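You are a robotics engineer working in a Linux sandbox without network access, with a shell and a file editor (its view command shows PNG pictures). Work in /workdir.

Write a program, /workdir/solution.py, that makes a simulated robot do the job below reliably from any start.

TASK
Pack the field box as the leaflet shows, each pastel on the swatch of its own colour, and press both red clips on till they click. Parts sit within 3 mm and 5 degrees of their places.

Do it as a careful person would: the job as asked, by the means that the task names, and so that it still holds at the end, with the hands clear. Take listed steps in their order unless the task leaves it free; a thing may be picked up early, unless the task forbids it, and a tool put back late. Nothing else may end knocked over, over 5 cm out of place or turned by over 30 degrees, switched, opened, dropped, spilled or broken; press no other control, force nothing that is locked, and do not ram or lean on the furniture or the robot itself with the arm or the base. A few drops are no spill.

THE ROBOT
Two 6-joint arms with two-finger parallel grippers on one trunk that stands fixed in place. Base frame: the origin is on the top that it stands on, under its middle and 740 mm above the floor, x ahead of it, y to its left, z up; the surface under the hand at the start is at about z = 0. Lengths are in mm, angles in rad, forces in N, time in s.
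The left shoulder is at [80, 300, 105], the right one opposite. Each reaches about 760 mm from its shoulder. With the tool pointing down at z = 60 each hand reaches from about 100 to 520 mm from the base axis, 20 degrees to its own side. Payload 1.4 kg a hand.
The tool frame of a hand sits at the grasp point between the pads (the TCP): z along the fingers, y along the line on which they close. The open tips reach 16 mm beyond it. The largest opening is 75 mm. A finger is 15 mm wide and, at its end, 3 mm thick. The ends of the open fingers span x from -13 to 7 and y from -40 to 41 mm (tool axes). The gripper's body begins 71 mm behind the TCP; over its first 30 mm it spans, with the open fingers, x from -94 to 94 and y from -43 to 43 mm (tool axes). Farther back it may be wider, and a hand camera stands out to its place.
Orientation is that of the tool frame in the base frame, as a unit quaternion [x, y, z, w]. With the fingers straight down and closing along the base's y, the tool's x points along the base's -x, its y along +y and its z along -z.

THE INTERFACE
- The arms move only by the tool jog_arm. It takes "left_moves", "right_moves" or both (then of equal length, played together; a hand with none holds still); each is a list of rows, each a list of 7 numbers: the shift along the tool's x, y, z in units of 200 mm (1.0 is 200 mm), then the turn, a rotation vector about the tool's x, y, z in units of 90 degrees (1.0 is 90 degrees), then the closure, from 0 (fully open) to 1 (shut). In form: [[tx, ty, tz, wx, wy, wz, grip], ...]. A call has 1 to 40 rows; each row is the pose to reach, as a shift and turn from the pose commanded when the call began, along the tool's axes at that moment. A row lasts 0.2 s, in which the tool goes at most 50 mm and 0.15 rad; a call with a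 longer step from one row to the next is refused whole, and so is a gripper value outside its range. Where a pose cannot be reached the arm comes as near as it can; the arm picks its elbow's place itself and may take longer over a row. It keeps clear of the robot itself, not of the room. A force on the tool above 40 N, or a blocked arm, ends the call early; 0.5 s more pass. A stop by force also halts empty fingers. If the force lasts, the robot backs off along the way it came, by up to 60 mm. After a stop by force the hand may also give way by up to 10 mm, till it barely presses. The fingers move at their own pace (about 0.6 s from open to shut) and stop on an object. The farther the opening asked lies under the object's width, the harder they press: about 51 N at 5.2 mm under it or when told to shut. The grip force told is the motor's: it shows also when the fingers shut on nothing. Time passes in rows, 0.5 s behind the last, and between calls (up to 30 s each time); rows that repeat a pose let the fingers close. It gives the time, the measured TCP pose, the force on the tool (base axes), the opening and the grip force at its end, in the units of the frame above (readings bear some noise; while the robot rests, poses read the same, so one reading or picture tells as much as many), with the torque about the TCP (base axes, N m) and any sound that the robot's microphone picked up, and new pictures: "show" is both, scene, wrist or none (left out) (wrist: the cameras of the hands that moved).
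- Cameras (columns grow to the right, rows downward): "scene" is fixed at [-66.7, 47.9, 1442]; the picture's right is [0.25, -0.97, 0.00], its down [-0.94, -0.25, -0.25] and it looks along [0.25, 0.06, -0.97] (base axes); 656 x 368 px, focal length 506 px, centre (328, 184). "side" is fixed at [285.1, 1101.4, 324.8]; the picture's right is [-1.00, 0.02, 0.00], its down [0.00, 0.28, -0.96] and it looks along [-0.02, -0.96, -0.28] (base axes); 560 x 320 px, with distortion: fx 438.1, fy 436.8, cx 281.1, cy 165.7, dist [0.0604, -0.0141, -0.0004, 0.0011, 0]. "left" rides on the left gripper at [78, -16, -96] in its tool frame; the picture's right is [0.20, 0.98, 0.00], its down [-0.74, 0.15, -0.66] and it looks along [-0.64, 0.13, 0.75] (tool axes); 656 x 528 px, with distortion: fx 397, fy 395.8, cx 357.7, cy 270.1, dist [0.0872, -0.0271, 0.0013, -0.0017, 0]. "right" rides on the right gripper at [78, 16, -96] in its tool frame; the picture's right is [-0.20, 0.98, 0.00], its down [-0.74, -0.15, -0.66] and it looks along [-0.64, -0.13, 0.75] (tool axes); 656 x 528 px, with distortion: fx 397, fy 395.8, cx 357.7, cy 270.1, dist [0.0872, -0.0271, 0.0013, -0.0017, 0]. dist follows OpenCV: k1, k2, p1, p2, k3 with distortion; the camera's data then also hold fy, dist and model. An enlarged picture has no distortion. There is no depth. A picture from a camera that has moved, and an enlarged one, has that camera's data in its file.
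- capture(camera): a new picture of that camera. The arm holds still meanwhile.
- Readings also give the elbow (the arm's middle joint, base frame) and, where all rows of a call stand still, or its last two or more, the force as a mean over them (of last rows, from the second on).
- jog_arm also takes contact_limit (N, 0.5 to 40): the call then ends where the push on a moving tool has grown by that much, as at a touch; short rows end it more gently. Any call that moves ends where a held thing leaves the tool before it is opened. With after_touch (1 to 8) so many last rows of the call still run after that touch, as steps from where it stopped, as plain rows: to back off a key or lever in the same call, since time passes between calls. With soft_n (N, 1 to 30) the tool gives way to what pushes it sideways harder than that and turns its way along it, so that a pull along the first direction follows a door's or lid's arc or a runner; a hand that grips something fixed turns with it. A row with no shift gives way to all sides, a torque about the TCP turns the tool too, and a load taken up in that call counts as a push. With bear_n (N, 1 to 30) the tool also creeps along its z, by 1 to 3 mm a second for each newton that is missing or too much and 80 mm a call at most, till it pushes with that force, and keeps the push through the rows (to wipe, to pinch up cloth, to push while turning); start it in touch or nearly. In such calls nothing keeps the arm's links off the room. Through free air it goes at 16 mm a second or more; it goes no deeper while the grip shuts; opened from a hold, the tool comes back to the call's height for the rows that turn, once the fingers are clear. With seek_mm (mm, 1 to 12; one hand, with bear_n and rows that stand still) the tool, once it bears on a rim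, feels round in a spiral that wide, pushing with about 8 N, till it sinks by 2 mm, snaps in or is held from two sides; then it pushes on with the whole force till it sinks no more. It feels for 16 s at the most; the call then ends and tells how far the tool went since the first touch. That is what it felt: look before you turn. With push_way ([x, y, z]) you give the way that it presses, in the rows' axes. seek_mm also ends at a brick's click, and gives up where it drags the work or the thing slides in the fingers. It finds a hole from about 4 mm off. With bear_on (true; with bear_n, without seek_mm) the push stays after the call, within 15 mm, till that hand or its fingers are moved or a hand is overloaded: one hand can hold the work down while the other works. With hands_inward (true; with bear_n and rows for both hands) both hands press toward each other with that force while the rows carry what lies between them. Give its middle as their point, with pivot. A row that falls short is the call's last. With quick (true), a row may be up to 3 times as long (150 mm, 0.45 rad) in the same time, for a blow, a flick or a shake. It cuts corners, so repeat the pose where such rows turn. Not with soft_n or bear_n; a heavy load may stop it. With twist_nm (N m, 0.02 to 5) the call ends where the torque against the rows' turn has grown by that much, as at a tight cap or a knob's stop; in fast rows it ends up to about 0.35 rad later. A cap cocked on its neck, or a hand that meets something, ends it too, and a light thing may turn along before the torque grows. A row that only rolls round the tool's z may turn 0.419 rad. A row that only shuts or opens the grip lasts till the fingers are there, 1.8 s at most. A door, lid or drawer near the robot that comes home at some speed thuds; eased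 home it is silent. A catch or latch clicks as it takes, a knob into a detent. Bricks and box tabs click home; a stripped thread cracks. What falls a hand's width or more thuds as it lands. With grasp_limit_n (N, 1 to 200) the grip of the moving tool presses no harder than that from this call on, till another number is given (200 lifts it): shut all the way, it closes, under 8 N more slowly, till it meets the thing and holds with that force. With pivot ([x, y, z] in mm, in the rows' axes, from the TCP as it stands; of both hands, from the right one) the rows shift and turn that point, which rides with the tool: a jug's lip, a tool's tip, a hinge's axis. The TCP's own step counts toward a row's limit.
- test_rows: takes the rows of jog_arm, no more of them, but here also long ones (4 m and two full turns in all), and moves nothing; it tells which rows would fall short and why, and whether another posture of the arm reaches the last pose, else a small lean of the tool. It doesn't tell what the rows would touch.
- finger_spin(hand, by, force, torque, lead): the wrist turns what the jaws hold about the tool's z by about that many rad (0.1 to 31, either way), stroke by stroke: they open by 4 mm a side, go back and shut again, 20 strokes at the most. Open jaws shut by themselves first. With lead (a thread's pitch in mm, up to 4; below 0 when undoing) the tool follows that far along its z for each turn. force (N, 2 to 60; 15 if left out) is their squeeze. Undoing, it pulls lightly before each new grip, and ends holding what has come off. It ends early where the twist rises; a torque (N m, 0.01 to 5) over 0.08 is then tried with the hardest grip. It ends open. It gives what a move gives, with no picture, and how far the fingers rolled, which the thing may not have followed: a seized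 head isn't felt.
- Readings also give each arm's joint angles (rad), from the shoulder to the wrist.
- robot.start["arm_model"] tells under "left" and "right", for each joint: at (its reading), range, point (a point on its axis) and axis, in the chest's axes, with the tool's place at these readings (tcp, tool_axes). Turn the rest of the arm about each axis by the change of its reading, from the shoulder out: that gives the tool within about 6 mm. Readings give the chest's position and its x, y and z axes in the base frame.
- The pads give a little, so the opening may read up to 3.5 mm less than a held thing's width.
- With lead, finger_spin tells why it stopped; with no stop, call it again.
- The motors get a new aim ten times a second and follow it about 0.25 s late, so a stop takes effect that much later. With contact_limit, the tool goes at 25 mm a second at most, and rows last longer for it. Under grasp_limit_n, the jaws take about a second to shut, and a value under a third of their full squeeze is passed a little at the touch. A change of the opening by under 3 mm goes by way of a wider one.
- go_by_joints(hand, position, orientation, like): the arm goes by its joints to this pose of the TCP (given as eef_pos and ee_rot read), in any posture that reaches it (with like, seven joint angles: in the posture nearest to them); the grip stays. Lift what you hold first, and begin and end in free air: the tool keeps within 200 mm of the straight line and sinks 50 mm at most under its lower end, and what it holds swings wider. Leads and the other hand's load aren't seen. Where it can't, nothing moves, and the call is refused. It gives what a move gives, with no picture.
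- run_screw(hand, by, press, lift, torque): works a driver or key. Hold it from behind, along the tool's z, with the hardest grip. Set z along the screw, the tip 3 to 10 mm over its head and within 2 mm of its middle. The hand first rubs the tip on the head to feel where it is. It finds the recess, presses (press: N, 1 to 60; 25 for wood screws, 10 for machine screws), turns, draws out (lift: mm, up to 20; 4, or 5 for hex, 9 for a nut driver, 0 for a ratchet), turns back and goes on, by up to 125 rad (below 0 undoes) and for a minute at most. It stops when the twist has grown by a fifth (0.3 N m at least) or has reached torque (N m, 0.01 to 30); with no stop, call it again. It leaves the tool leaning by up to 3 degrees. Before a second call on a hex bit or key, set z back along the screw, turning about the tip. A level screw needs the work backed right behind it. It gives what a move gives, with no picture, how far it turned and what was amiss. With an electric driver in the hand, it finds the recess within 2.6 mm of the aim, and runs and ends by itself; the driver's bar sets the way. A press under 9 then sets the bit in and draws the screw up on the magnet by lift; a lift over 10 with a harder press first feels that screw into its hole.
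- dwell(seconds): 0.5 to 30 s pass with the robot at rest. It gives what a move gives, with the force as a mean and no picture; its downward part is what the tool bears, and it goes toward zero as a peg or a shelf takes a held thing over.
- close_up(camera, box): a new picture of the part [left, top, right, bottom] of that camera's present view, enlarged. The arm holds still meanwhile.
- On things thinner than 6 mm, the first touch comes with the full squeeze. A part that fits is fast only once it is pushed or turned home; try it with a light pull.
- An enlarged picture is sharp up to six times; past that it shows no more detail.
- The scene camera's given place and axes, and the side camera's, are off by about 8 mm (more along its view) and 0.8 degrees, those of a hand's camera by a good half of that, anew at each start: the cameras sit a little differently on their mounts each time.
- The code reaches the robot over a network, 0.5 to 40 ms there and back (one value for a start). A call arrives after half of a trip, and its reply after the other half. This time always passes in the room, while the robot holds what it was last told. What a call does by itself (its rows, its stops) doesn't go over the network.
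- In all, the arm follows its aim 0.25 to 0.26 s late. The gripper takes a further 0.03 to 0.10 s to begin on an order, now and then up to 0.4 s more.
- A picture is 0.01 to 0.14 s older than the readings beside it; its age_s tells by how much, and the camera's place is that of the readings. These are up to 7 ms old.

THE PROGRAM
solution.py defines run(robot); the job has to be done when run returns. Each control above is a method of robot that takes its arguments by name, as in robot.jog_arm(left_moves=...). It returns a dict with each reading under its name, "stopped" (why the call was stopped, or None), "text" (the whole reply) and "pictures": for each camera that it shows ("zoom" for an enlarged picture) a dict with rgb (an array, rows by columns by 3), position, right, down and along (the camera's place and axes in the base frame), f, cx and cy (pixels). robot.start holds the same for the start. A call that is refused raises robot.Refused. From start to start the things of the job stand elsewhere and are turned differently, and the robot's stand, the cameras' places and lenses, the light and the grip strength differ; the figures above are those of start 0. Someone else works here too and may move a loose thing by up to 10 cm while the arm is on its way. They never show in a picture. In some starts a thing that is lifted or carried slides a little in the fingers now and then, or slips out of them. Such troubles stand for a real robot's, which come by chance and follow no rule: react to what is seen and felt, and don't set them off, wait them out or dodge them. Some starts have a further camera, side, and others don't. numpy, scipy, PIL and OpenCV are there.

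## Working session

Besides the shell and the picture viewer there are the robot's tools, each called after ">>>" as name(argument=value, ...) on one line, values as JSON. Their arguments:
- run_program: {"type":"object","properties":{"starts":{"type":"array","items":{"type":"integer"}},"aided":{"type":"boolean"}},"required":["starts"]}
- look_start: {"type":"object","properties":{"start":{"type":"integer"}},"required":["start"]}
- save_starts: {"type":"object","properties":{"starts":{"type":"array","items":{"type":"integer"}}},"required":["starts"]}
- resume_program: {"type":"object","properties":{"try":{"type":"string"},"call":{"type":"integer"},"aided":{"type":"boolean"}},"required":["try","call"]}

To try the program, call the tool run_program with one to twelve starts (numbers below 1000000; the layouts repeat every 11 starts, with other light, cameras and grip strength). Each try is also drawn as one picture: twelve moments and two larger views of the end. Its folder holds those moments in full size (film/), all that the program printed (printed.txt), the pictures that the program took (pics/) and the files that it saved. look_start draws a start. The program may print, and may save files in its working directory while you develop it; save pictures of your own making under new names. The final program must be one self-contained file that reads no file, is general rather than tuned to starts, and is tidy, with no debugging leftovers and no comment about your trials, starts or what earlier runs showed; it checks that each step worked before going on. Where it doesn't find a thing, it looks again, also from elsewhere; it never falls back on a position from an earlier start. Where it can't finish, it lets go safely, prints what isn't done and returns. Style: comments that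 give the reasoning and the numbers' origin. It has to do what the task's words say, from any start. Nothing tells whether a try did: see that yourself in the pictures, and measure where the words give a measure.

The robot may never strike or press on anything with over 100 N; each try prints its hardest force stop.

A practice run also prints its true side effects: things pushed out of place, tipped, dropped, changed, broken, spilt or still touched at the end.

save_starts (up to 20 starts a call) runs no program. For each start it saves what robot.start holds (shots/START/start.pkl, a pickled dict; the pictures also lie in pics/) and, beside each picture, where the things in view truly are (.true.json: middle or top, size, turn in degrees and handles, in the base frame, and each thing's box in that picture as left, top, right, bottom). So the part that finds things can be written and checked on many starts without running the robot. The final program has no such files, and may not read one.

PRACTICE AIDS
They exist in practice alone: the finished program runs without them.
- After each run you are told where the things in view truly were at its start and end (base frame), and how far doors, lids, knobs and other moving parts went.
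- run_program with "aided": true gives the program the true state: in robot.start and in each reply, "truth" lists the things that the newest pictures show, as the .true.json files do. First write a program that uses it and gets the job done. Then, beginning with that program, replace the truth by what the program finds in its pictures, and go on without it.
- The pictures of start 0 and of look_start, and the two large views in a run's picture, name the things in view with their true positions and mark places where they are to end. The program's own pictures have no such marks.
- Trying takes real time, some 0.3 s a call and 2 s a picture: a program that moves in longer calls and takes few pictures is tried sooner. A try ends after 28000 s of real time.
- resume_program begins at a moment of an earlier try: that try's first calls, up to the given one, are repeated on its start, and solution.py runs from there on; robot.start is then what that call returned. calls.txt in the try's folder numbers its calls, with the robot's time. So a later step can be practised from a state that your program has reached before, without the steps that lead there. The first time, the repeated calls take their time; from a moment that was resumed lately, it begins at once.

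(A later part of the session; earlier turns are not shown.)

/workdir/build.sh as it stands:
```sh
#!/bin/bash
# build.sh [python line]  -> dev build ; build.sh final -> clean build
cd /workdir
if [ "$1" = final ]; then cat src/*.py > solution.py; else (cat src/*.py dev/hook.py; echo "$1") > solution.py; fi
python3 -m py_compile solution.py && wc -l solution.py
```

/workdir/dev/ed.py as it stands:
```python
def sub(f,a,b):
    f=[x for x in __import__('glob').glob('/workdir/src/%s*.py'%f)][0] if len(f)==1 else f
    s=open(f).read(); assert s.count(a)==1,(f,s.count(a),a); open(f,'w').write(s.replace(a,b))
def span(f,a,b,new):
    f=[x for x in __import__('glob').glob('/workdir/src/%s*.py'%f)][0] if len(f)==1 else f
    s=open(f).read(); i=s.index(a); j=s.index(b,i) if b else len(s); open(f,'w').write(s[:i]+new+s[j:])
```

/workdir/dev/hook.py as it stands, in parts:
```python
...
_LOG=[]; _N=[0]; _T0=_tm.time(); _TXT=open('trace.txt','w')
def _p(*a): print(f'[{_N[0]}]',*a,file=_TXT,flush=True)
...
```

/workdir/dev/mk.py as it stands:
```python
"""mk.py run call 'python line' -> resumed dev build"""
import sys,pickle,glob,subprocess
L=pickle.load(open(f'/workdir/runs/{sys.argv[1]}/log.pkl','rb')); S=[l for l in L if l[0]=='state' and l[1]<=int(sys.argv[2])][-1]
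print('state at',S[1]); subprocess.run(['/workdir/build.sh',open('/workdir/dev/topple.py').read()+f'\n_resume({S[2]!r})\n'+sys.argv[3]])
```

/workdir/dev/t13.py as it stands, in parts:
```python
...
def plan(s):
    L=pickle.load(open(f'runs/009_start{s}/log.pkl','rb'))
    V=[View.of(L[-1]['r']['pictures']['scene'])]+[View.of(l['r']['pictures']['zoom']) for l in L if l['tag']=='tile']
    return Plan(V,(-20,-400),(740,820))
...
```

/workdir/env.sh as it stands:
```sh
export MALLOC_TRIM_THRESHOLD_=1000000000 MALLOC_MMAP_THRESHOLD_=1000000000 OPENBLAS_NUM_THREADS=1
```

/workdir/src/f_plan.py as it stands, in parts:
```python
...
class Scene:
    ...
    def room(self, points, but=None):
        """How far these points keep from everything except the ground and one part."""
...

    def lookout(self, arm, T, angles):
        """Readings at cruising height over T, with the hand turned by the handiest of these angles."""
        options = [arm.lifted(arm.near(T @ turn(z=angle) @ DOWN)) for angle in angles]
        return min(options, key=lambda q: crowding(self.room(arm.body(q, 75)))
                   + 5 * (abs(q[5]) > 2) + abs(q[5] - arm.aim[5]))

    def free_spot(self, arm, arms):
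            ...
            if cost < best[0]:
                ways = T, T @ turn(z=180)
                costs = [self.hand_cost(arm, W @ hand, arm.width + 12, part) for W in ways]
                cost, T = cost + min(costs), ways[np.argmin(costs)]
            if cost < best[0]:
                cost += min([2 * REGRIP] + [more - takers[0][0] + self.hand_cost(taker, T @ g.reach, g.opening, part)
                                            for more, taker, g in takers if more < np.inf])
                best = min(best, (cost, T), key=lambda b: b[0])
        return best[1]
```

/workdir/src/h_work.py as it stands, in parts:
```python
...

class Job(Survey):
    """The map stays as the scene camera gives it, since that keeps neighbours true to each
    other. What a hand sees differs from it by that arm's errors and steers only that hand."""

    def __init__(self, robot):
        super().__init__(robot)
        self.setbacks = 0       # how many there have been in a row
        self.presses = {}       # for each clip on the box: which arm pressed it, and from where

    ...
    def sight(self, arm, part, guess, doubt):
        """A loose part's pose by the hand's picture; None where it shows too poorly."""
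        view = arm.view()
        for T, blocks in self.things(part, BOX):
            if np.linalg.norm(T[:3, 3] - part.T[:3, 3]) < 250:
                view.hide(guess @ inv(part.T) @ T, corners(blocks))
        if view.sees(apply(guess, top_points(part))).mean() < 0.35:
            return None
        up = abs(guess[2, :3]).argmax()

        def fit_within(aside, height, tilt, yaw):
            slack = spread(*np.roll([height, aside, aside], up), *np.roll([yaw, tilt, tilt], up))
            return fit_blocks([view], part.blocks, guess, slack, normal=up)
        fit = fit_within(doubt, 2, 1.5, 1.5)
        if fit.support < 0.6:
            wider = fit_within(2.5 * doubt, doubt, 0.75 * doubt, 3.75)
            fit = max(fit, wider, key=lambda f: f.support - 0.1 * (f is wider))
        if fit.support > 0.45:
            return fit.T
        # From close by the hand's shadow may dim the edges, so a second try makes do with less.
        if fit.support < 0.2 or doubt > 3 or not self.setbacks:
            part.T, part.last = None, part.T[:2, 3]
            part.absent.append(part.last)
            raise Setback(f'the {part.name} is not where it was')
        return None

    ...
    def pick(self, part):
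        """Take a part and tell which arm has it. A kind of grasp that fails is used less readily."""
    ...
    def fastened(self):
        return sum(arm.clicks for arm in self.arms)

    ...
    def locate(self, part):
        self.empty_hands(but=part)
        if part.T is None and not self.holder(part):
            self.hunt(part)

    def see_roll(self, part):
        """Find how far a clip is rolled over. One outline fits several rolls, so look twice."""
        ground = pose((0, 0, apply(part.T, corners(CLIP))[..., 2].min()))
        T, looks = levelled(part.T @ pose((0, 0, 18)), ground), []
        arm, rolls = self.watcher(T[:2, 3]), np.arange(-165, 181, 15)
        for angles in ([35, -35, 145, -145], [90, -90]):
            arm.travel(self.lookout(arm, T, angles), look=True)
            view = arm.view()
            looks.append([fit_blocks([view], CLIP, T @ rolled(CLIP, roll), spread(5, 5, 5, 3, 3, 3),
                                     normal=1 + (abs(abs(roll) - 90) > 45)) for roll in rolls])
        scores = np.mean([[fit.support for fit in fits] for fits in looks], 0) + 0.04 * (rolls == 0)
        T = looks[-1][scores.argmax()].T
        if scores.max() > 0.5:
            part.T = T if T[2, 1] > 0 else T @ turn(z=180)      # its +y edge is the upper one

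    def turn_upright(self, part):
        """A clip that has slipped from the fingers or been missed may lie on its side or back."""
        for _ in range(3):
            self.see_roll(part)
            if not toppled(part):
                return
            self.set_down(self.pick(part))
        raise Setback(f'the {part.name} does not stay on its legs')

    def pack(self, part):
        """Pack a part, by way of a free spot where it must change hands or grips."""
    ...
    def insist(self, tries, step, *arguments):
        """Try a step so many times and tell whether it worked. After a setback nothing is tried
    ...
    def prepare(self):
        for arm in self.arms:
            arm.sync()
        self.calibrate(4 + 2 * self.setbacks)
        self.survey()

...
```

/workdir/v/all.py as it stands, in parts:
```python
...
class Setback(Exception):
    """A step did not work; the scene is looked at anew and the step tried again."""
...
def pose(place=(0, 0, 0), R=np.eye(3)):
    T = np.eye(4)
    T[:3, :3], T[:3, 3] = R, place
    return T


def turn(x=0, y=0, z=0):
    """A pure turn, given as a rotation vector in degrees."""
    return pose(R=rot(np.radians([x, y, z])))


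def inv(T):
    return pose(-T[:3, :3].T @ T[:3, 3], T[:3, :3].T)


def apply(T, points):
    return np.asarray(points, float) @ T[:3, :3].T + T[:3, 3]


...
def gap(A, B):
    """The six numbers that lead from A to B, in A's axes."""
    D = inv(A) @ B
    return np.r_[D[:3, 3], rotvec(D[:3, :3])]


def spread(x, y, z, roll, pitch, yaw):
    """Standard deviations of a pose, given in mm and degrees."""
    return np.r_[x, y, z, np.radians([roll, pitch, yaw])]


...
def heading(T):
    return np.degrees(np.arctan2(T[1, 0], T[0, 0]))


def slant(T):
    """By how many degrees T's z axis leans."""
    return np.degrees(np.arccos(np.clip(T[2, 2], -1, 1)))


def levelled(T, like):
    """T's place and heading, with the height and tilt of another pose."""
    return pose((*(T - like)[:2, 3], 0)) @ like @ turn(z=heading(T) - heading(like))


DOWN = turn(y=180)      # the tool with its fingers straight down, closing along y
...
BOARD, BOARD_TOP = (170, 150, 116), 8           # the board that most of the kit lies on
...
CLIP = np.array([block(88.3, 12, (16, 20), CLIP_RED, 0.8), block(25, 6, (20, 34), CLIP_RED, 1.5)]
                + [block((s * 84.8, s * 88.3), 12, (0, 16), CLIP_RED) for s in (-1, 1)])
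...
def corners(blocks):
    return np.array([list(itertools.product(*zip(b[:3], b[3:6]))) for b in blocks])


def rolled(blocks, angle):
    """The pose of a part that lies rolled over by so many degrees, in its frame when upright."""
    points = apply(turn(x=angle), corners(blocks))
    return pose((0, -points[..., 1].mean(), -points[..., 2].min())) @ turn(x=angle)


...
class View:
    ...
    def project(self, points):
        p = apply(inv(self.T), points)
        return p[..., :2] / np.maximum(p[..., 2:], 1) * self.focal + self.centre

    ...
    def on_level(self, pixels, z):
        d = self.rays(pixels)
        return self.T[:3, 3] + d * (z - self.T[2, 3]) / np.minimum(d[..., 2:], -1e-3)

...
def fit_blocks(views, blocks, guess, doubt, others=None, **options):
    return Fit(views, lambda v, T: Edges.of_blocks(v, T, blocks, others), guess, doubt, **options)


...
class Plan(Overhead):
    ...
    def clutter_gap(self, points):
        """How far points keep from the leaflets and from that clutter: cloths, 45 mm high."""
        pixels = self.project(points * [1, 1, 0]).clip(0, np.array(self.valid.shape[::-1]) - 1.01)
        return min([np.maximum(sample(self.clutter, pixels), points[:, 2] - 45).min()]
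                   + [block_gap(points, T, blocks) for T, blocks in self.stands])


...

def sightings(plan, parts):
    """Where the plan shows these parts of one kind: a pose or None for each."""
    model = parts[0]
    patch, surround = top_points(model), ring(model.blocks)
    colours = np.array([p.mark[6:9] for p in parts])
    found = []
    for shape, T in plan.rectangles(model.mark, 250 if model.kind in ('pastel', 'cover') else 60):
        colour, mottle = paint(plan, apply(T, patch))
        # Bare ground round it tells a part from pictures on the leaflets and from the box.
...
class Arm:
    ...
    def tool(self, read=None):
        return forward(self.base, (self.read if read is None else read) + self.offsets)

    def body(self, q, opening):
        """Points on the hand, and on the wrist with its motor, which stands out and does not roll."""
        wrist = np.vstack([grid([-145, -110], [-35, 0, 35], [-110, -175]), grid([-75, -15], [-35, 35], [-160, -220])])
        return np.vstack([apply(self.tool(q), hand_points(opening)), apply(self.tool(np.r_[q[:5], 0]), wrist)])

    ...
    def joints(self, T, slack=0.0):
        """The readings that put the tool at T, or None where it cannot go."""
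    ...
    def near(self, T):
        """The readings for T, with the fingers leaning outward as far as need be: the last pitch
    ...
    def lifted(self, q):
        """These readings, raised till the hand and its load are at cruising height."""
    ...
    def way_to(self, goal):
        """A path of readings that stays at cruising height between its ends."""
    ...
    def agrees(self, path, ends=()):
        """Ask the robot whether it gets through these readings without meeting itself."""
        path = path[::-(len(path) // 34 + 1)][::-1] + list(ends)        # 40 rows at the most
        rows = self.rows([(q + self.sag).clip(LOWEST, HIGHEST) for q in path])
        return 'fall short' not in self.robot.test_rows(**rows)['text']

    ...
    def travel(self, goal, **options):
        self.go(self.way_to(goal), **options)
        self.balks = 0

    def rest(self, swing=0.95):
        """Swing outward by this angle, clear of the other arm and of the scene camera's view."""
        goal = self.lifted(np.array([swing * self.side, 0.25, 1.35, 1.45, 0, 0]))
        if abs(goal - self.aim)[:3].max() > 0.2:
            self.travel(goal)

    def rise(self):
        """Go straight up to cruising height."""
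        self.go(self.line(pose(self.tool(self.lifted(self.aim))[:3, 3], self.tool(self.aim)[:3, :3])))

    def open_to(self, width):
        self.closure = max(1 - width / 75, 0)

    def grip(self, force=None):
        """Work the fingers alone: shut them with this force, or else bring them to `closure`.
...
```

View /workdir/v/r.png

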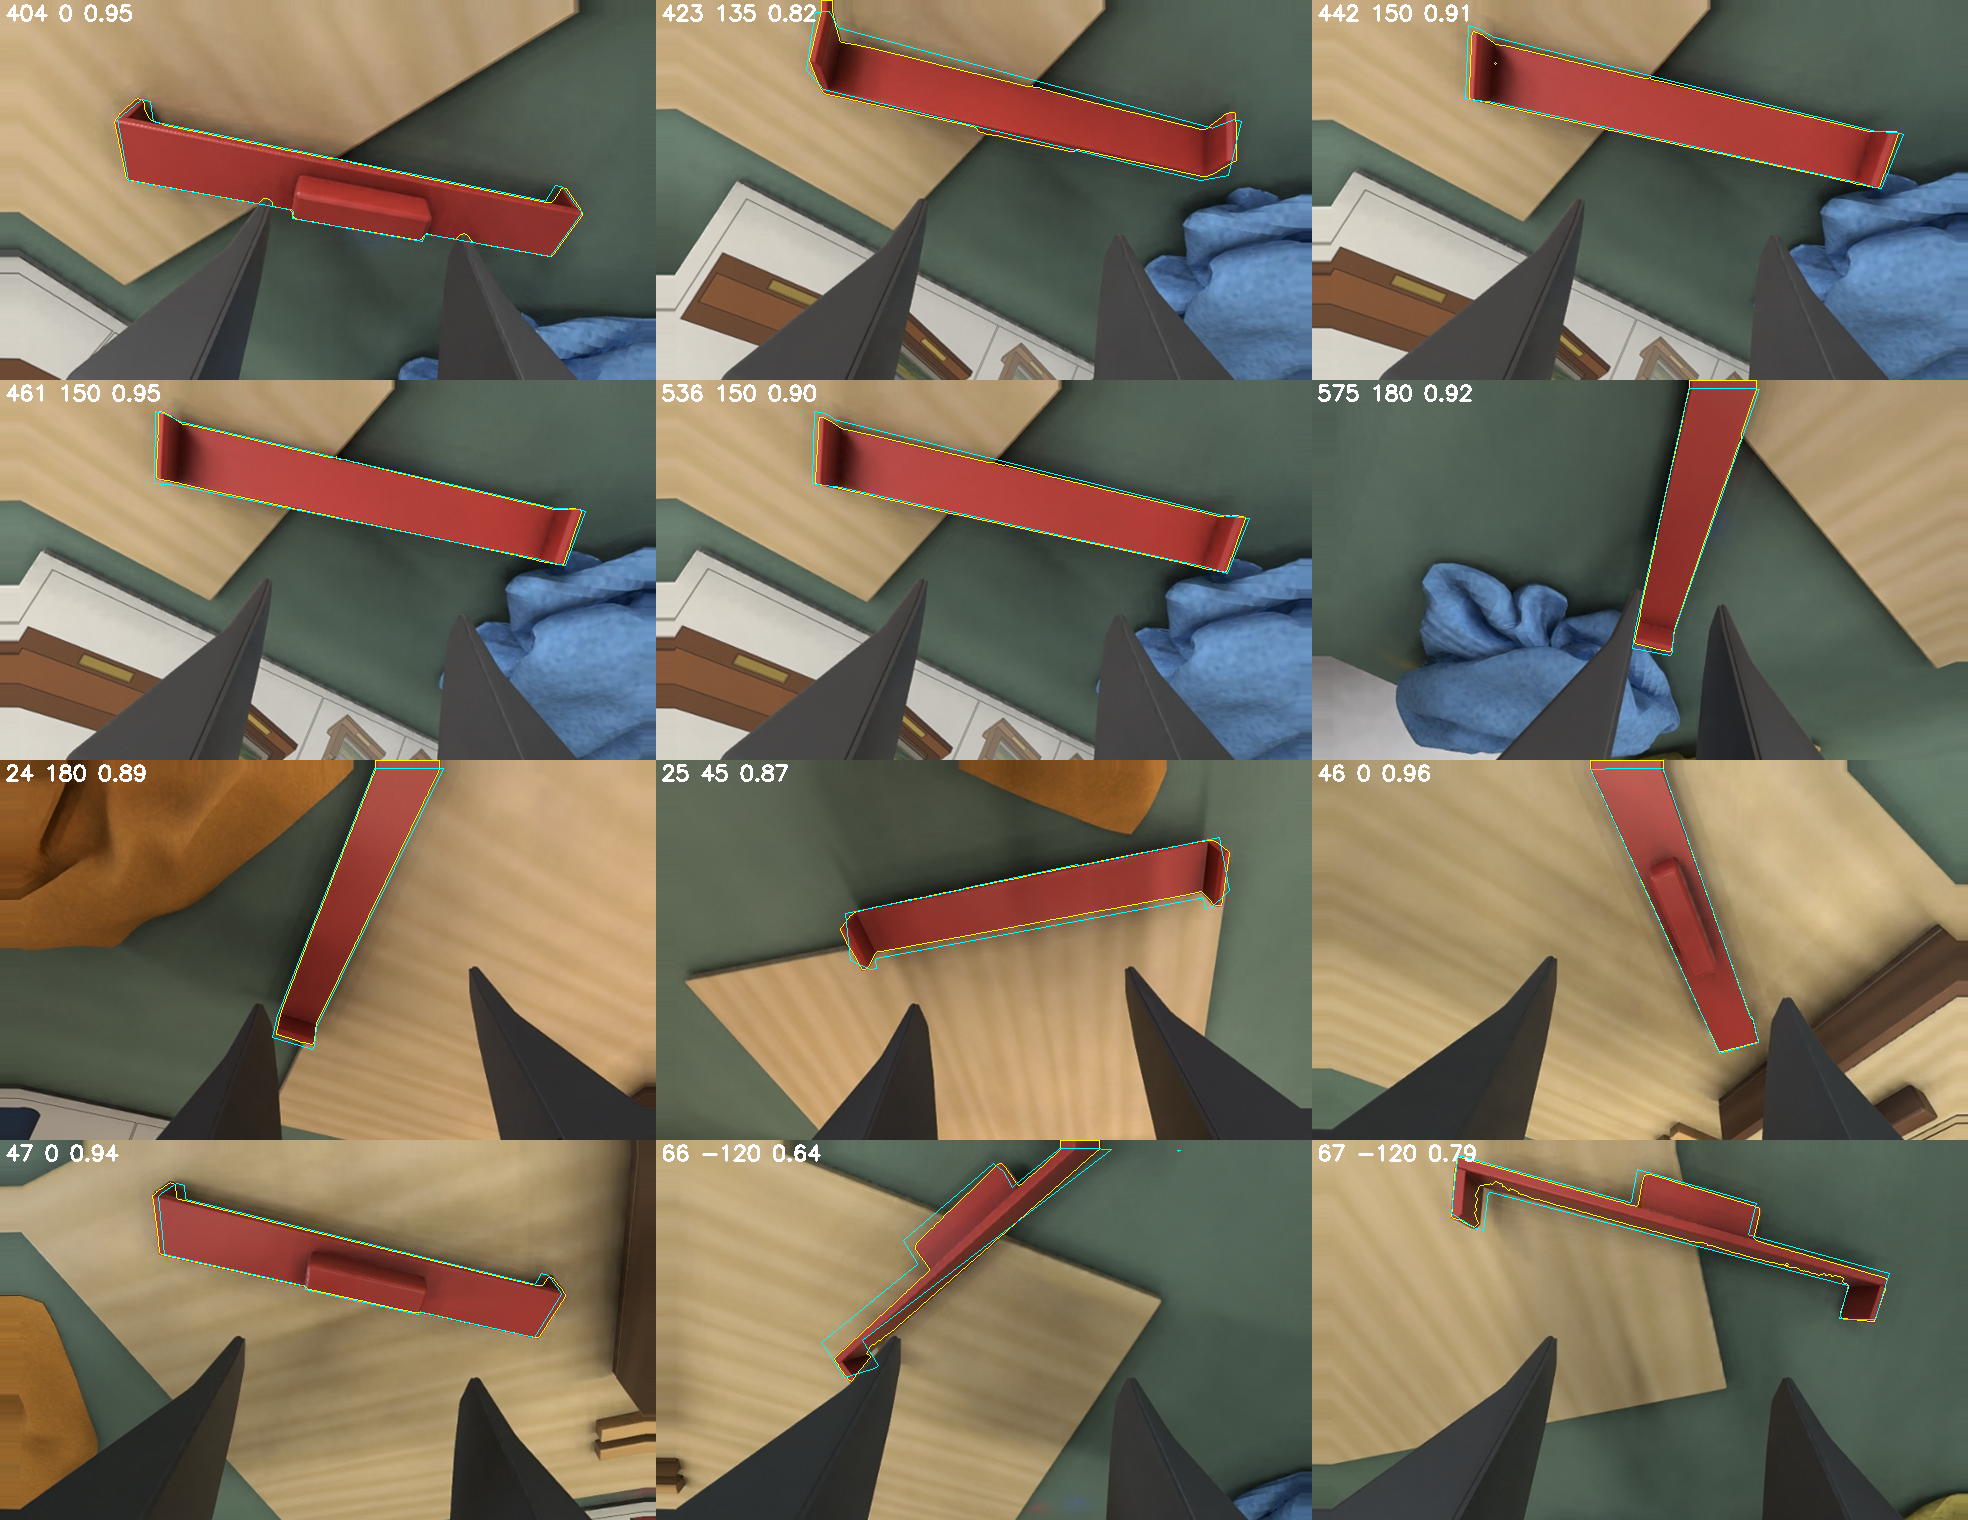

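```bash
cd /workdir; sed -n 60,312p src/e_arm.py; cat dev/hook.py | head -120; cat dev/ed.py
```

```text
                along.append(unit(b - a))
                outward.append(normal * np.sign(normal @ (p - middle)))
    inner = np.tile(np.array(FINGER_GREY, float), (len(points), 1))
    return Edges(view, T, np.array(points), np.array(along), np.array(outward), inner, inner * np.nan)


class Arm:
    """One arm with its hand and camera. Poses given and returned are true ones, as far as the
    calibration knows: the true joint angles are the readings plus `offsets`."""

    # Friction stops each joint about this much short of its aim. Aims that swing to both sides
    # by a little more leave it on the mark instead. The signs keep the swing mostly level.
    FRICTION = np.array([0.004, 0.008, -0.008, 0.005, 0.004, 0.005])

    def __init__(self, robot, name):
        self.robot, self.name = robot, name
        self.side = 1 if name == 'left' else -1
        self.base = np.array([60, 300 * self.side, 105.0])
        self.offsets, self.gain = np.zeros(6), np.ones(3)
        self.clicked = False            # whether the clip that it last took has snapped and stayed on
        self.clicks = 0                 # all snaps heard while it moved, less the pops
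        self.take(robot.start)
        self.aim = self.read.copy()     # the readings last asked for
        self.sag = np.zeros(6)          # what has to be added to an aim for the arm to get there
        self.sent = None                # the angles last commanded, while they are known
        self.balks = 0                  # how often in a row the robot has balked at its own body
        self.closure = 0.0
        self.cruise = 100               # how high the hand and its load keep while getting about
        self.part, self.width = None, 0         # what it holds, and how wide that is
        self.taken, self.held = None, None      # its pose in the tool when taken, and at present
        self.box = None                 # where the box is by this arm's own measure
        self.mount = inv(forward(self.base, self.read)) @ camera_pose(robot.start['pictures'][name])

    def take(self, reply):
        q = reply[self.name + '_joint angles']
        self.read = np.array([-self.side * q[0], q[1], q[3], q[4],
                              self.side * (q[5] - np.pi / 2), self.side * q[6]])
        self.opening = reply[self.name + '_grip_width']
        self.reply = reply
        snaps, pops = (str(reply.get('heard')).count(sound) for sound in ('snap', 'pop'))
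        self.clicked = (self.clicked or snaps > 0) and not pops     # a clip pops as it comes loose
        self.clicks += snaps - pops

    def tool(self, read=None):
        return forward(self.base, (self.read if read is None else read) + self.offsets)

    def body(self, q, opening):
        """Points on the hand, and on the wrist with its motor, which stands out and does not roll."""
        wrist = np.vstack([grid([-145, -110], [-35, 0, 35], [-110, -175]), grid([-75, -15], [-35, 35], [-160, -220])])
        return np.vstack([apply(self.tool(q), hand_points(opening)), apply(self.tool(np.r_[q[:5], 0]), wrist)])

    def view(self):
        """The picture that came with the last reply."""
        view = View.of(self.reply['pictures'][self.name], self.tool() @ self.mount, self.gain)
        view.hide(self.tool(), hand_solids(self.opening))
        return view

    def joints(self, T, slack=0.0):
        """The readings that put the tool at T, or None where it cannot go."""
        q = inverse(self.base, T)
        if q is None:
            return None
        q -= self.offsets
        slack = slack * np.array([1, 1, 1, 0.3, 1, 1])
        return q if (q > LOWEST + slack).all() and (q < HIGHEST - slack).all() else None

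    def near(self, T):
        """The readings for T, with the fingers leaning outward as far as need be: the last pitch
        joint ends its range when a hand that points down is high or far out."""
        axis = unit(np.cross(T[:3, 3] - self.base, [0, 0, 1]))
        for angle in np.radians(np.arange(0, 60, 0.5)):
            q = inverse(self.base, pose(T[:3, 3], rot(axis * angle) @ T[:3, :3]))
            if q is not None and q[3] - self.offsets[3] < HIGHEST[3]:
                return (q - self.offsets).clip(LOWEST, HIGHEST)
        raise Setback(f'the {self.name} arm does not reach that far')

    def lifted(self, q):
        """These readings, raised till the hand and its load are at cruising height."""
        points = hand_points(40)
        if self.part:
            points = np.vstack([points, *apply(self.held, corners(self.part.blocks))])
        T = self.tool(q)
        for _ in range(4):
            low = self.cruise - apply(self.tool(q), points)[:, 2].min()
            if low > 2:
                T = pose((0, 0, low)) @ T
                q = self.near(T)
        return q

    def short_steps(self, a, b):
        step = gap(forward(self.base, a), forward(self.base, b))
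        if np.linalg.norm(step[:3]) < 47 and np.linalg.norm(step[3:]) < 0.14:
            return [b]
        return self.short_steps(a, (a + b) / 2) + self.short_steps((a + b) / 2, b)

    def rows(self, aims):
        start, rows, last = forward(self.base, self.sent), [], np.zeros(3)
        for q in aims:
            shift, spin = np.split(gap(start, forward(self.base, q)), 2)
            # Past half a turn the rotation vector must go on growing, not flip over.
            last = min(spin, spin - 2 * np.pi * unit(spin), key=lambda r: np.linalg.norm(r - last))
            rows.append([*map(float, shift / 200), *map(float, last * 2 / np.pi), float(self.closure)])
        return {self.name + '_moves': rows}

    def sync(self):
        """Rows count from the pose last commanded, which is not told at the start or after a
        stop. So command one outright: the present one."""
        self.aim, self.sent = self.read.copy(), (self.read + self.sag).clip(LOWEST, HIGHEST)
        T = forward(self.base, self.sent)
        try:
            self.take(self.robot.go_by_joints(hand=self.name, position=T[:3, 3].tolist(),
                                              orientation=Rotation.from_matrix(T[:3, :3]).as_quat().tolist()))
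        except self.robot.Refused:
            pass        # the command then lies within some mm of it, which settling takes up

    def send(self, aims, **options):
        self.take(self.robot.jog_arm(**self.rows(aims), **options))
        stopped, balked = self.reply['stopped'], 'out of reach' in self.reply['text']
        if stopped or balked:
            self.balks += balked
            self.sync()
            raise Setback(f'the {self.name} arm was stopped: {stopped or "out of reach"}')
        self.sent = aims[-1]
        if self.part and not self.holding():
            raise Setback(f'the {self.part.name} has left the fingers')

    def holding(self):
        """Whether the part is between the fingers; the pads give by up to 3.5 mm."""
        return self.opening > max(self.width - 4.5, 0.8)

    def drive(self, path, look=False):
        """Go through these readings."""
        aims = [self.sent]
        for q in path:
            aims += self.short_steps(aims[-1], (q + self.sag).clip(LOWEST - 0.01, HIGHEST + 0.01))
        for k in range(1, len(aims), 26):       # a call's turn stays under half a turn
            self.send(aims[k:k + 26], show='wrist' if look and k + 26 >= len(aims) else 'none')
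        self.aim = path[-1]

    def lag(self):
        """How far the tool is off its aim. Once settled, that is 4 mm at most if nothing holds it."""
        return (self.tool() - self.tool(self.aim))[:3, 3]

    def go(self, path, settle=False, look=False):
        """Drive through free air. To settle, as for a picture, is to end in the middle of the
        joints' play; what is then missing from the aim is sag."""
        goal, settle = path[-1], settle or look
        if settle:
            path = path + [goal + self.FRICTION * k for k in (1.5, -1.4, 1.2, -1, 0.7, -0.4, 0)]
        self.drive(path + [goal], look)
        if np.linalg.norm(self.lag()) > 25:
            self.sync()
            raise Setback(f'the {self.name} arm fell short of its aim')
        if settle:
            self.sag = (self.sag + 0.8 * (goal - self.read)).clip(-0.03, 0.03)

    def line(self, T, step=25, start=None):
        return [self.near(P) for P in between(self.tool(self.aim if start is None else start), T, step)]

    def way_out(self, q):
        """From these readings up to cruising height, then back to where a swing meets neither
        the leaflets (beyond 400 mm) nor the trunk (more than 50 degrees inward)."""
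        T, top = self.tool(q), self.tool(self.lifted(q))
        path = [q] + self.line(pose(top[:3, 3], T[:3, :3]), start=q)
        back = (self.base - T[:3, 3]) * [1, 1, 0]
        back *= max(1 - 400 / np.linalg.norm(back), 0)
        path += self.line(pose(back) @ top, 40, start=path[-1]) if back.any() else []
        q, safe = path[-1], -0.87 * self.side
        if q[0] * self.side < -0.87:
            # The robot's own check lets the wrist brush the column, so pass that folded up.
            rooms = [block_gap(self.body(np.r_[swing, q[1:]], 75), np.eye(4), COLUMN)
                     for swing in np.linspace(q[0], safe, 12)]
            if min(rooms) < min(rooms[0] - 3, 15):
                path.append(np.r_[q[0], FOLDED, q[5]])
            path.append(np.r_[safe, path[-1][1:]])
        return path

    def way_to(self, goal):
        """A path of readings that stays at cruising height between its ends."""
        shift = self.tool(goal)[:3, 3] - self.tool(self.aim)[:3, 3]
        if np.linalg.norm(shift[:2]) < 25 and abs(goal - self.aim)[[0, 4, 5]].max() < 0.3:
            return self.line(self.tool(goal))
        out, down = self.way_out(self.aim), self.way_out(goal)[::-1]
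        count = int((abs(down[0] - out[-1]) / [0.09, 0.09, 0.09, 0.09, 0.12, 0.12]).max()) + 1
        return out[1:] + [self.lifted(q) for q in np.linspace(out[-1], down[0], count + 1)[1:-1]] + down

    def agrees(self, path, ends=()):
        """Ask the robot whether it gets through these readings without meeting itself."""
        path = path[::-(len(path) // 34 + 1)][::-1] + list(ends)        # 40 rows at the most
        rows = self.rows([(q + self.sag).clip(LOWEST, HIGHEST) for q in path])
        return 'fall short' not in self.robot.test_rows(**rows)['text']

    def reaches(self, T, margin):
        """Whether it gets to T, and so many mm beside it."""
        beside = [self.near(pose(margin * shift) @ T) for shift in np.vstack([np.eye(3), -np.eye(3)])]
        return self.agrees(self.way_to(self.lifted(self.near(T))), beside)

    def edge_away(self):
        """After the robot has balked, take the least level step that clears the way out; a
        longer one each time it balks again. Toward the own shoulder is away from the trunk."""
        T = self.tool(self.aim)
        inward = unit((self.base - T[:3, 3]) * [1, 1, 0])
        steps = grid([8, 16, 32][min(self.balks // 2, 2):], [0, 45, -45, 90, -90, 135, -135, 180])
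        for length, angle in [(0, 0)] * (self.balks == 1) + list(steps):
            q = self.near(pose(length * turn(z=angle)[:3, :3] @ inward) @ T)
            if self.agrees(self.way_out(q)):
                return self.go([q])

    def travel(self, goal, **options):
        self.go(self.way_to(goal), **options)
        self.balks = 0

    def rest(self, swing=0.95):
        """Swing outward by this angle, clear of the other arm and of the scene camera's view."""
        goal = self.lifted(np.array([swing * self.side, 0.25, 1.35, 1.45, 0, 0]))
        if abs(goal - self.aim)[:3].max() > 0.2:
            self.travel(goal)

    def rise(self):
        """Go straight up to cruising height."""
        self.go(self.line(pose(self.tool(self.lifted(self.aim))[:3, 3], self.tool(self.aim)[:3, :3])))

    def open_to(self, width):
        self.closure = max(1 - width / 75, 0)

    def grip(self, force=None):
        """Work the fingers alone: shut them with this force, or else bring them to `closure`.
        Only a row that leaves the tool where it is waits for them."""
        options = {}
        if force:
            self.closure, options = 1.0, {'grasp_limit_n': force}
        for count in range(4):
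            before = self.opening
            self.send([self.sent], **options)
            if count and abs(self.opening - before) < 1:
                break

    def fit_mount(self, pictures):
        """Find where the camera sits on the hand, from the fingers' outline in pictures taken
        with the hand open. The mount is off mostly along the view, so start at three depths."""
        views = [View.of(p, np.eye(4)) for p in pictures]
        guess, doubt = inv(self.mount), spread(5, 4, 5, 0.5, 0.5, 0.5)

        def edges(view, T):
            return finger_edges(view, T, 75)
        fits = [Fit([v], edges, pose((0, 0, depth)) @ guess, doubt, reach=6)
                for v in views[:2] for depth in (-10, 0, 10)]
        fit = Fit(views, edges, guess, doubt, start=max(fits, key=lambda f: f.support).T, reach=1.5)
        if fit.support > 0.5:
            self.mount = inv(fit.T)
        return fit.support > 0.5




# ================= DEV HOOK
import pickle as _pk, time as _tm, traceback as _tb, sys as _sys
np.set_printoptions(precision=2,suppress=True,linewidth=200)
_LOG=[]; _N=[0]; _T0=_tm.time(); _TXT=open('trace.txt','w')
def _p(*a): print(f'[{_N[0]}]',*a,file=_TXT,flush=True)
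def _who(n=2):
    f=_sys._getframe(n); o=[]
    while f and len(o)<3:
        if f.f_code.co_name[0] not in '_<' and f.f_code.co_name not in('go','drive','travel','fit_blocks'): o.append(f.f_code.co_name)
        f=f.f_back
    return '<'.join(o[:2])
def _six(d): return '(%.1f %.1f %.1f | %.1f %.1f %.1f)'%(*d[:3],*np.degrees(d[3:]))
class _Rec:
    def __init__(s,robot):
        s._r=robot; s.start=robot.start; s.Refused=robot.Refused; s._note('start',{},robot.start)
    def _note(s,name,kw,r):
        for k,p in r.get('pictures',{}).items(): p['_file']=f'{_N[0]:03d}_{k}'
        _LOG.append(('call',_N[0],name,kw,{k:({c:{a:b for a,b in p.items() if a!='rgb'} for c,p in v.items()} if k=='pictures' else v) for k,v in r.items()}))
    def __getattr__(s,name):
        f=getattr(s._r,name)
        def call(**kw):
            _N[0]+=1; r=f(**kw); s._note(name,kw,r); ('heard' in r and r['heard']!='snap') and _p('SOUND',r['heard']); return r
        return call
_of=View.of.__func__
def _vof(cls,picture,T=None,gain=1.0):
    v=_of(cls,picture,T,gain); v._meta={a:b for a,b in picture.items() if a!='rgb'}; return v
View.of=classmethod(_vof)
_fb=fit_blocks
def fit_blocks(views,blocks,guess,doubt,others=None,**o):
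    t=_tm.process_time(); f=_fb(views,blocks,guess,doubt,others,**o); v=views[0]
    if hasattr(v,'_meta'):
        _LOG.append(('fit',_N[0],_who(),dict(meta=v._meta,T=v.T,gain=v.gain,solids=list(v.solids),blocks=blocks,guess=guess,doubt=doubt,others=others,o=o,out=f.T,support=f.support)))
        _p('  fit',_who(),'sup %.2f n%d'%(f.support,f.count),'d',_six(gap(guess,f.T)),'t%.1f'%(_tm.process_time()-t))
    return f
_dr=Arm.drive
def _drive(s,path,look=False):
    try: _dr(s,path,look)
    finally:
        T=s.tool(); G=s.tool(path[-1]); R=s.reply
        snd=['HEARD '+str(R['heard'])] if 'heard' in R else []
        _p(s.name[0],_who(),'n%d'%len(path),'at',T[:3,3].round(),'err',_six(np.r_[T[:3,3]-G[:3,3],rotvec(T[:3,:3]@G[:3,:3].T)]),'F',np.round(R[s.name+'_contact_force']),'w%.1f'%s.opening,'t%.0f'%R['time_s'],*snd)
Arm.drive=_drive
_gr=Arm.grip
def _grip(s,force=None):
    _gr(s,force); _p(s.name[0],'grip',force,'at',s.tool()[:3,3].round(),'w%.1f'%s.opening,'f%.0f'%s.reply[s.name+'_gripper_force'])
Arm.grip=_grip
_re=Arm.reaches
_ea=Arm.edge_away
def _edge(s): _p('EDGE',s.name,s.balks); _ea(s)
Arm.edge_away=_edge
def _reach(s,T,m):
    r=_re(s,T,m); r or _p('  REFUSED',s.name[0],T[:3,3].round(),str(_LOG[-1][4]['text'])[:110]); return r
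Arm.reaches=_reach
_ap=apparent
def apparent(view,part,T,seat):
    a=_ap(view,part,T,seat); _p('SEATED',part.name,round(a,1)); return a
_lo=Job.lower
def _lower(s,arm,seat):
    r=_lo(s,arm,seat); _p('LOWER' if r else 'MISSED',arm.part.name,'%.1f %.1f'%stray(arm.part,arm.tool()@arm.held,arm.box@seat)); return r
Job.lower=_lower
_hu=Job.hunt
def _hunt(s,part):
    _p('HUNT',part.name); _hu(s,part); _p('HUNT found',part.T[:3,3].round(),np.degrees(rotvec(part.T[:3,:3])).round())
Job.hunt=_hunt
_si=Setback.__init__
def _sinit(s,*a): _si(s,*a); _p('SETBACK',*a)
Setback.__init__=_sinit
_so=Survey.solve_offsets
def _solve(s,sights,guess,doubt):
    _so(s,sights,guess,doubt); _p('offsets',*[np.degrees(a.offsets).round(1) for a in s.arms],'box',s.box[:3,3].round(1),np.degrees(rotvec(s.box[:3,:3])).round(1))
    if len(sights)>=8 and doubt[2]<1:
        for arm,q,seen in sights: _p('    res',arm.name[0],q.round(2),_six(gap(s.box,arm.tool(q)@arm.mount@seen)))
Survey.solve_offsets=_solve
_sv=Survey.survey
def _survey(s,*a,**k):
    _sv(s,*a,**k); _LOG.append(('survey',_N[0],dict(fix=s.fix,box=s.box,parts=[(p.name,p.T,p.packed) for p in s.parts]))); P=s.plan; img=P.raw[...,::-1].copy(); img[P.clutter==0]//=2; img[P.leaflets>0]//=np.array([1,2,2],np.uint8)
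    for T,b in s.things():
        cv2.polylines(img,[cv2.convexHull(P.project(apply(T,corners(b))).reshape(-1,2).astype(np.int32))],True,(0,255,255),1)
    cv2.imwrite('plan_%03d.jpg'%_N[0],np.rot90(img).copy())
    _p('survey box',s.box[:3,3].round(1),round(heading(s.box),1),'missing',[p.name for p in s.parts if p.T is None and not p.packed])
Survey.survey=_survey
_ch=Job.choose
def _choose(s,part):
    a,g=_ch(s,part); _p('CHOOSE',part.name,a.name,'at',part.T[:3,3].round(),'side',g.side,'slant %.0f'%(180-slant(g.held)),'cost %.1f'%g.cost,'open %.0f'%g.opening,'room %.1f'%s.room(apply(part.T@g.reach,hand_points(g.opening)),part)); return a,g
Job.choose=_choose
def _state(j):
    r=lambda a:np.round(a,6).tolist()
    return dict(fix=r(j.fix),box=r(j.box),racks=[r(T) for T in j.racks],parts=[(p.name,r(p.seat),p.packed) for p in j.parts],arms=[(r(a.offsets),r(a.mount),r(a.gain),r(a.aim),a.closure) for a in j.arms])
_pack=Job.pack
def _pk2(s,part):
    _LOG.append(('state',_N[0],_state(s))); _p('PACK',part.name); return _pack(s,part)
Job.pack=_pk2
def _resume(S):
    ai=Arm.__init__
    def init(s,robot,name):
        class R: start=dict(robot.start,pictures={name:dict(position=[0,0,0],right=[1,0,0],down=[0,1,0],along=[0,0,1])})
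        ai(s,R,name); s.robot=robot
    Arm.__init__=init
    def prepare(j):
        j.fix,j.box,j.racks=np.array(S['fix']),np.array(S['box']),[np.array(T) for T in S.get('racks',[])]
        by={p.name:p for p in j.parts}; j.parts=[by[n] for n,_,_ in S['parts']]
        for p,(n,seat,packed) in zip(j.parts,S['parts']):
            p.packed=packed
            if p.kind=='pastel': p.seat=np.array(seat)
        for a,(o,m,g,aim,c) in zip(j.arms,S['arms']):
            a.offsets,a.mount,a.gain,a.closure=np.array(o),np.array(m),np.array(g),min(c,.9); a.sync()
        j.survey()
    Job.prepare=prepare
_run=run
def run(robot):
    try: _run(_Rec(robot))
    except BaseException: _p(_tb.format_exc()); print(_tb.format_exc()[-600:])
    finally:
        _pk.dump(_LOG,open('log.pkl','wb')); print('calls',_N[0],'real %.0f cpu %.0f'%(_tm.time()-_T0,_tm.process_time()))
def sub(f,a,b):
    f=[x for x in __import__('glob').glob('/workdir/src/%s*.py'%f)][0] if len(f)==1 else f
    s=open(f).read(); assert s.count(a)==1,(f,s.count(a),a); open(f,'w').write(s.replace(a,b))
def span(f,a,b,new):
    f=[x for x in __import__('glob').glob('/workdir/src/%s*.py'%f)][0] if len(f)==1 else f
    s=open(f).read(); i=s.index(a); j=s.index(b,i) if b else len(s); open(f,'w').write(s[:i]+new+s[j:])
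```

```bash
cd /workdir/dev; . ../env.sh; PYTHONPATH=. python3 - <<'EOF'
from ed import *
sub('d','''def sightings(plan, parts):''','''def long_axis(view, patch, like):
    """The pose on the ground under a long patch in a picture, at the height of `like` and the
    same way round, and the patch's length and width."""
    points = view.on_level(np.argwhere(patch)[:, ::-1], like[2, 3] + 18)
    middle, size, angle = cv2.minAreaRect(np.float32(points[:, :2]))
    T = pose((*middle, like[2, 3])) @ turn(z=angle + 90 * (size[1] > size[0]))
    return T @ turn(z=180 * (T[:3, 0] @ like[:3, 0] < 0)), max(size), min(size)


def red_bars(view, near):
    """Pose and mask of each patch that could be a clip, however it lies, the nearest first. Its
    red is 2.5 times its green and its blue; wood, brass and brown stay under 1.6."""
    red, green, blue = view.image.transpose(2, 0, 1)
    _, labels, sizes, _ = cv2.connectedComponentsWithStats(
        view.valid & (red > 1.6 * green + 5) & (green < 1.3 * blue + 5))
    bars = []
    for label in 1 + np.flatnonzero(sizes[1:, cv2.CC_STAT_AREA] > 500):
        T, length, width = long_axis(view, labels == label, near)
        if 120 < length < 230 and width < 65:
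            bars.append((T, labels == label))
    return sorted(bars, key=lambda bar: np.linalg.norm(gap(near, bar[0])[:3]))


def outline(view, T, blocks):
    mask = np.zeros_like(view.valid)
    for points in view.project(apply(T, corners(blocks))):
        cv2.fillConvexPoly(mask, cv2.convexHull(np.int32(points.round())), 1)
    return mask & view.valid


def fit_roll(view, T, patch, roll):
    """A score from 0 to 1 and a pose for a clip that shows as this patch, if rolled by so much."""
    guess = T @ rolled(CLIP, roll)
    guess = T @ inv(long_axis(view, outline(view, guess, CLIP), T)[0]) @ guess
    fit = fit_blocks([view], CLIP, guess, spread(3, 3, 3, 2, 2, 2), normal=1 + (abs(abs(roll) - 90) > 45))
    drawn = outline(view, fit.T, CLIP)
    return (fit.support + (drawn & patch).sum() / (drawn | patch).sum()) / 2, fit.T


def sightings(plan, parts):''')
sub('f','''    def lookout(self, arm, T, angles):
        """Readings at cruising height over T, with the hand turned by the handiest of these angles."""
        options = [arm.lifted(arm.near(T @ turn(z=angle) @ DOWN)) for angle in angles]''','''    def lookout(self, arm, T, angles, back=0):
        """Readings at cruising height over T, or so many mm back from it, with the hand turned by
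        the handiest of these angles."""
        options = [arm.lifted(arm.near(T @ turn(z=angle) @ DOWN @ pose((back, 0, 0)))) for angle in angles]''')
sub('h','''        return best[1]

    def watcher''','''        if best[1] is None and part.kind == 'clip':     # on its side it has no such top face
            return next((T for T, _ in red_bars(view, pose((*middle, BOARD_TOP / 2)))
                         if self.plan.clutter_gap(T[None, :3, 3]) > 0
                         and all(np.linalg.norm(gap(other, T)[:2]) > 25 for other in taken)), None)
        return best[1]

    def watcher''')
sub('h','''            part.T, part.last = None, part.T[:2, 3]
            part.absent.append(part.last)
            raise Setback(f'the {part.name} is not where it was')
        return None''','''            lose(part)
        return None''')
sub('h','''class Job(Survey):''','''def lose(part):
    part.T, part.last = None, part.T[:2, 3]
    part.absent.append(part.last)
    raise Setback(f'the {part.name} is not where it was')


class Job(Survey):''')
span('h','    def see_roll','    def turn_upright','''    def see_roll(self, part):
        """Find how far a clip is rolled over. From above, one outline fits several rolls, so look
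        at a slant first. A near tie goes to the clip's standing upright."""
        ground = pose((0, 0, apply(part.T, corners(CLIP))[..., 2].min()))
        T, scores = levelled(part.T @ pose((0, 0, 18)), ground), []
        arm, rolls = self.watcher(T[:2, 3]), np.arange(-165, 181, 15)
        for back in (110, 0):
            arm.travel(self.lookout(arm, T, [90, -90], back), look=True)
            view = arm.view()
            for T, patch in [bar for bar in red_bars(view, T) if np.linalg.norm(gap(T, bar[0])[:3]) < 60][:1]:
                found, poses = zip(*(fit_roll(view, T, patch, roll) for roll in rolls))
                scores.append(found)
        if scores:
            scores = np.mean(scores, 0) + 0.03 * (rolls == 0)
            T = poses[scores.argmax()]
            if scores.max() > 0.6:
                part.T = T if T[2, 1] > 0 else T @ turn(z=180)      # its +y edge is the upper one

''')
EOF
cat > topple.py <<'EOF'
# ---- dev: topple clips on purpose, then right them
def _drop(j,part,pitch,h,shift=(0,0),yaw=0):
    arm=j.pick(part); T=arm.tool()
    for s in (1,-1):
        G=pose((T[0,3]+shift[0],T[1,3]+shift[1],h))@turn(z=yaw)@pose(R=T[:3,:3])@turn(y=s*pitch)
        if arm.joints(G,.03) is not None: break
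    arm.travel(arm.near(G),settle=True); _p('DROP',part.name,G[:3,3].round(),s*pitch)
    part.T=None; part.last=arm.tool()[:2,3]
    arm.part=None; arm.open_to(75); arm.grip(); arm.rise()
_sr=Job.see_roll; _fr=fit_roll; _SC=[]; _EXTRA=[]
def fit_roll(*a):
    global _p
    p=_p; _p=lambda *a:None
    try: r=_fr(*a)
    finally: _p=p
    _SC.append(r[0])
    if len(_SC)==24: _p('   ',' '.join('%2d'%(99*f) for f in _SC)); _SC.clear()
    return r
def _see_roll(s,part):
    _sr(s,part)
    _p('ROLL',part.name,'%.0f'%slant(part.T),part.T[:3,3].round(),'%.0f'%heading(part.T))
    if _EXTRA and not any(np.linalg.norm(gap(T,part.T)[:3])<10 for T in _EXTRA[1:]):
        _EXTRA.append(part.T); ground = pose((0, 0, apply(part.T, corners(CLIP))[..., 2].min())); T=levelled(part.T @ pose((0, 0, 18)), ground); arm=s.watcher(T[:2,3]); k=len(_EXTRA)
        for ang in (90,-90):
            for back in (0,60,110,150):
                try:
                    q=s.lookout(arm,T,[ang],back)
                    if s.room(arm.body(q,75))>10 and abs(q[5])<2.6 and arm.agrees(arm.way_to(q)):
                        arm.travel(q,look=True); v=arm.view(); _LOG.append(('extra',_N[0],k,dict(meta=v._meta,T=v.T,gain=v.gain,solids=list(v.solids),at=T,ang=ang,back=back)))
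                except Setback: pass
Job.see_roll=_see_roll
def _topple(cases,extra=False,finish=False):
    if extra: _EXTRA.append(None)
    def work(j):
        j.prepare(); clips=sorted([p for p in j.parts if p.kind=='clip'],key=lambda p:p.T[1,3])
        for k,*case in cases:
            part=clips[k]; j.setbacks=0
            if not j.insist(2,lambda:(j.locate(part),_drop(j,part,*case))): break
            j.setbacks=1
            ok=j.insist(4,lambda:(j.locate(part),j.turn_upright(part))); _p('RIGHTED' if ok else 'NOT RIGHTED'); print(case,ok)
            if not ok: break
        if finish:
            for p in clips: j.insist(4,lambda:p.packed or j.pack(p))
            print('clicks',j.fastened())
        j.insist(2,j.empty_hands)
        for a in j.arms: a.rest()
    Job.work=work
EOF
python3 mk.py 038_start105 341 '_topple([(0,45,70),(1,45,80,(-20,-80)),(0,55,90),(1,38,60)],extra=True,finish=True)'
```

```text
2256 solution.py
state at 341
```

>>> resume_program(try="038_start105", call=341)

```text
start 105: the program ran to its end; ended at 2052 s after 455 calls; force stops 0; side effects: none; picture: runs/041_start105/film.png
truly, at the start (base frame, mm): field box middle [297.0, 200.0, 28.0], turned -90.0 degrees; chunky pastel middle [383.0, 10.0, 17.0], turned -139.0 degrees; chunky pastel middle [494.0, -4.0, 17.0], turned -84.0 degrees; chunky pastel middle [620.0, -113.0, 9.0], turned -81.0 degrees; chunky pastel middle [452.0, -198.0, 17.0], turned -108.0 degrees; chunky pastel middle [281.0, -14.0, 17.0], turned -109.0 degrees; chunky pastel middle [375.0, -100.0, 17.0], turned 78.0 degrees; chunky pastel middle [281.0, -114.0, 17.0], turned 54.0 degrees; chunky pastel middle [157.0, 106.0, 9.0], turned -122.0 degrees; chunky pastel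 middle [478.0, 77.0, 17.0], turned -133.0 degrees; chunky pastel middle [126.0, 2.0, 9.0], turned 27.0 degrees; chunky pastel middle [110.0, -128.0, 9.0], turned -143.0 degrees; chunky pastel middle [221.0, -9.0, 17.0], turned 26.0 degrees; foam-lined cover middle [190.0, 473.0, 21.0], turned -78.0 degrees; foam-lined cover middle [355.0, 450.0, 22.0], turned 0.0 degrees; foam-lined cover middle [463.0, 450.0, 22.0], turned 0.0 degrees
truly, at the end (base frame, mm): field box middle [297.0, 200.0, 28.0], turned -90.0 degrees; foam-lined cover middle [297.0, 200.0, 51.0], turned 90.0 degrees; foam-lined cover middle [296.0, 291.0, 51.0], turned 90.0 degrees; foam-lined cover middle [297.0, 107.0, 51.0], turned -90.0 degrees; divider middle [297.0, 245.0, 32.0], turned -90.0 degrees; divider middle [296.0, 154.0, 32.0], turned 90.0 degrees; spring clip middle [297.0, 154.0, 49.0], turned 90.0 degrees; spring clip middle [297.0, 246.0, 49.0], turned 90.0 degrees; purple duster middle [353.0, -568.0, 19.0]; red duster middle [119.0, -503.0, 14.0]; orange duster middle [299.0, -339.0, 16.0]; blue painting shirt middle [371.0, 825.0, 25.0]; yellow painting shirt middle [122.0, 835.0, 24.0]; packing board middle [354.0, 200.0, 9.0], turned -90.0 degrees; frame leaflet middle [641.0, 720.0, 133.0], turned -90.0 degrees; holder leaflet middle [641.0, -400.0, 133.0], turned -90.0 degrees
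[45, 70] True
[45, 80, (-20, -80)] True
[55, 90] True
Setback: the clip 1 does not stay on its legs
[38, 60] True
clicks 2
calls 455 real 965 cpu 106
```

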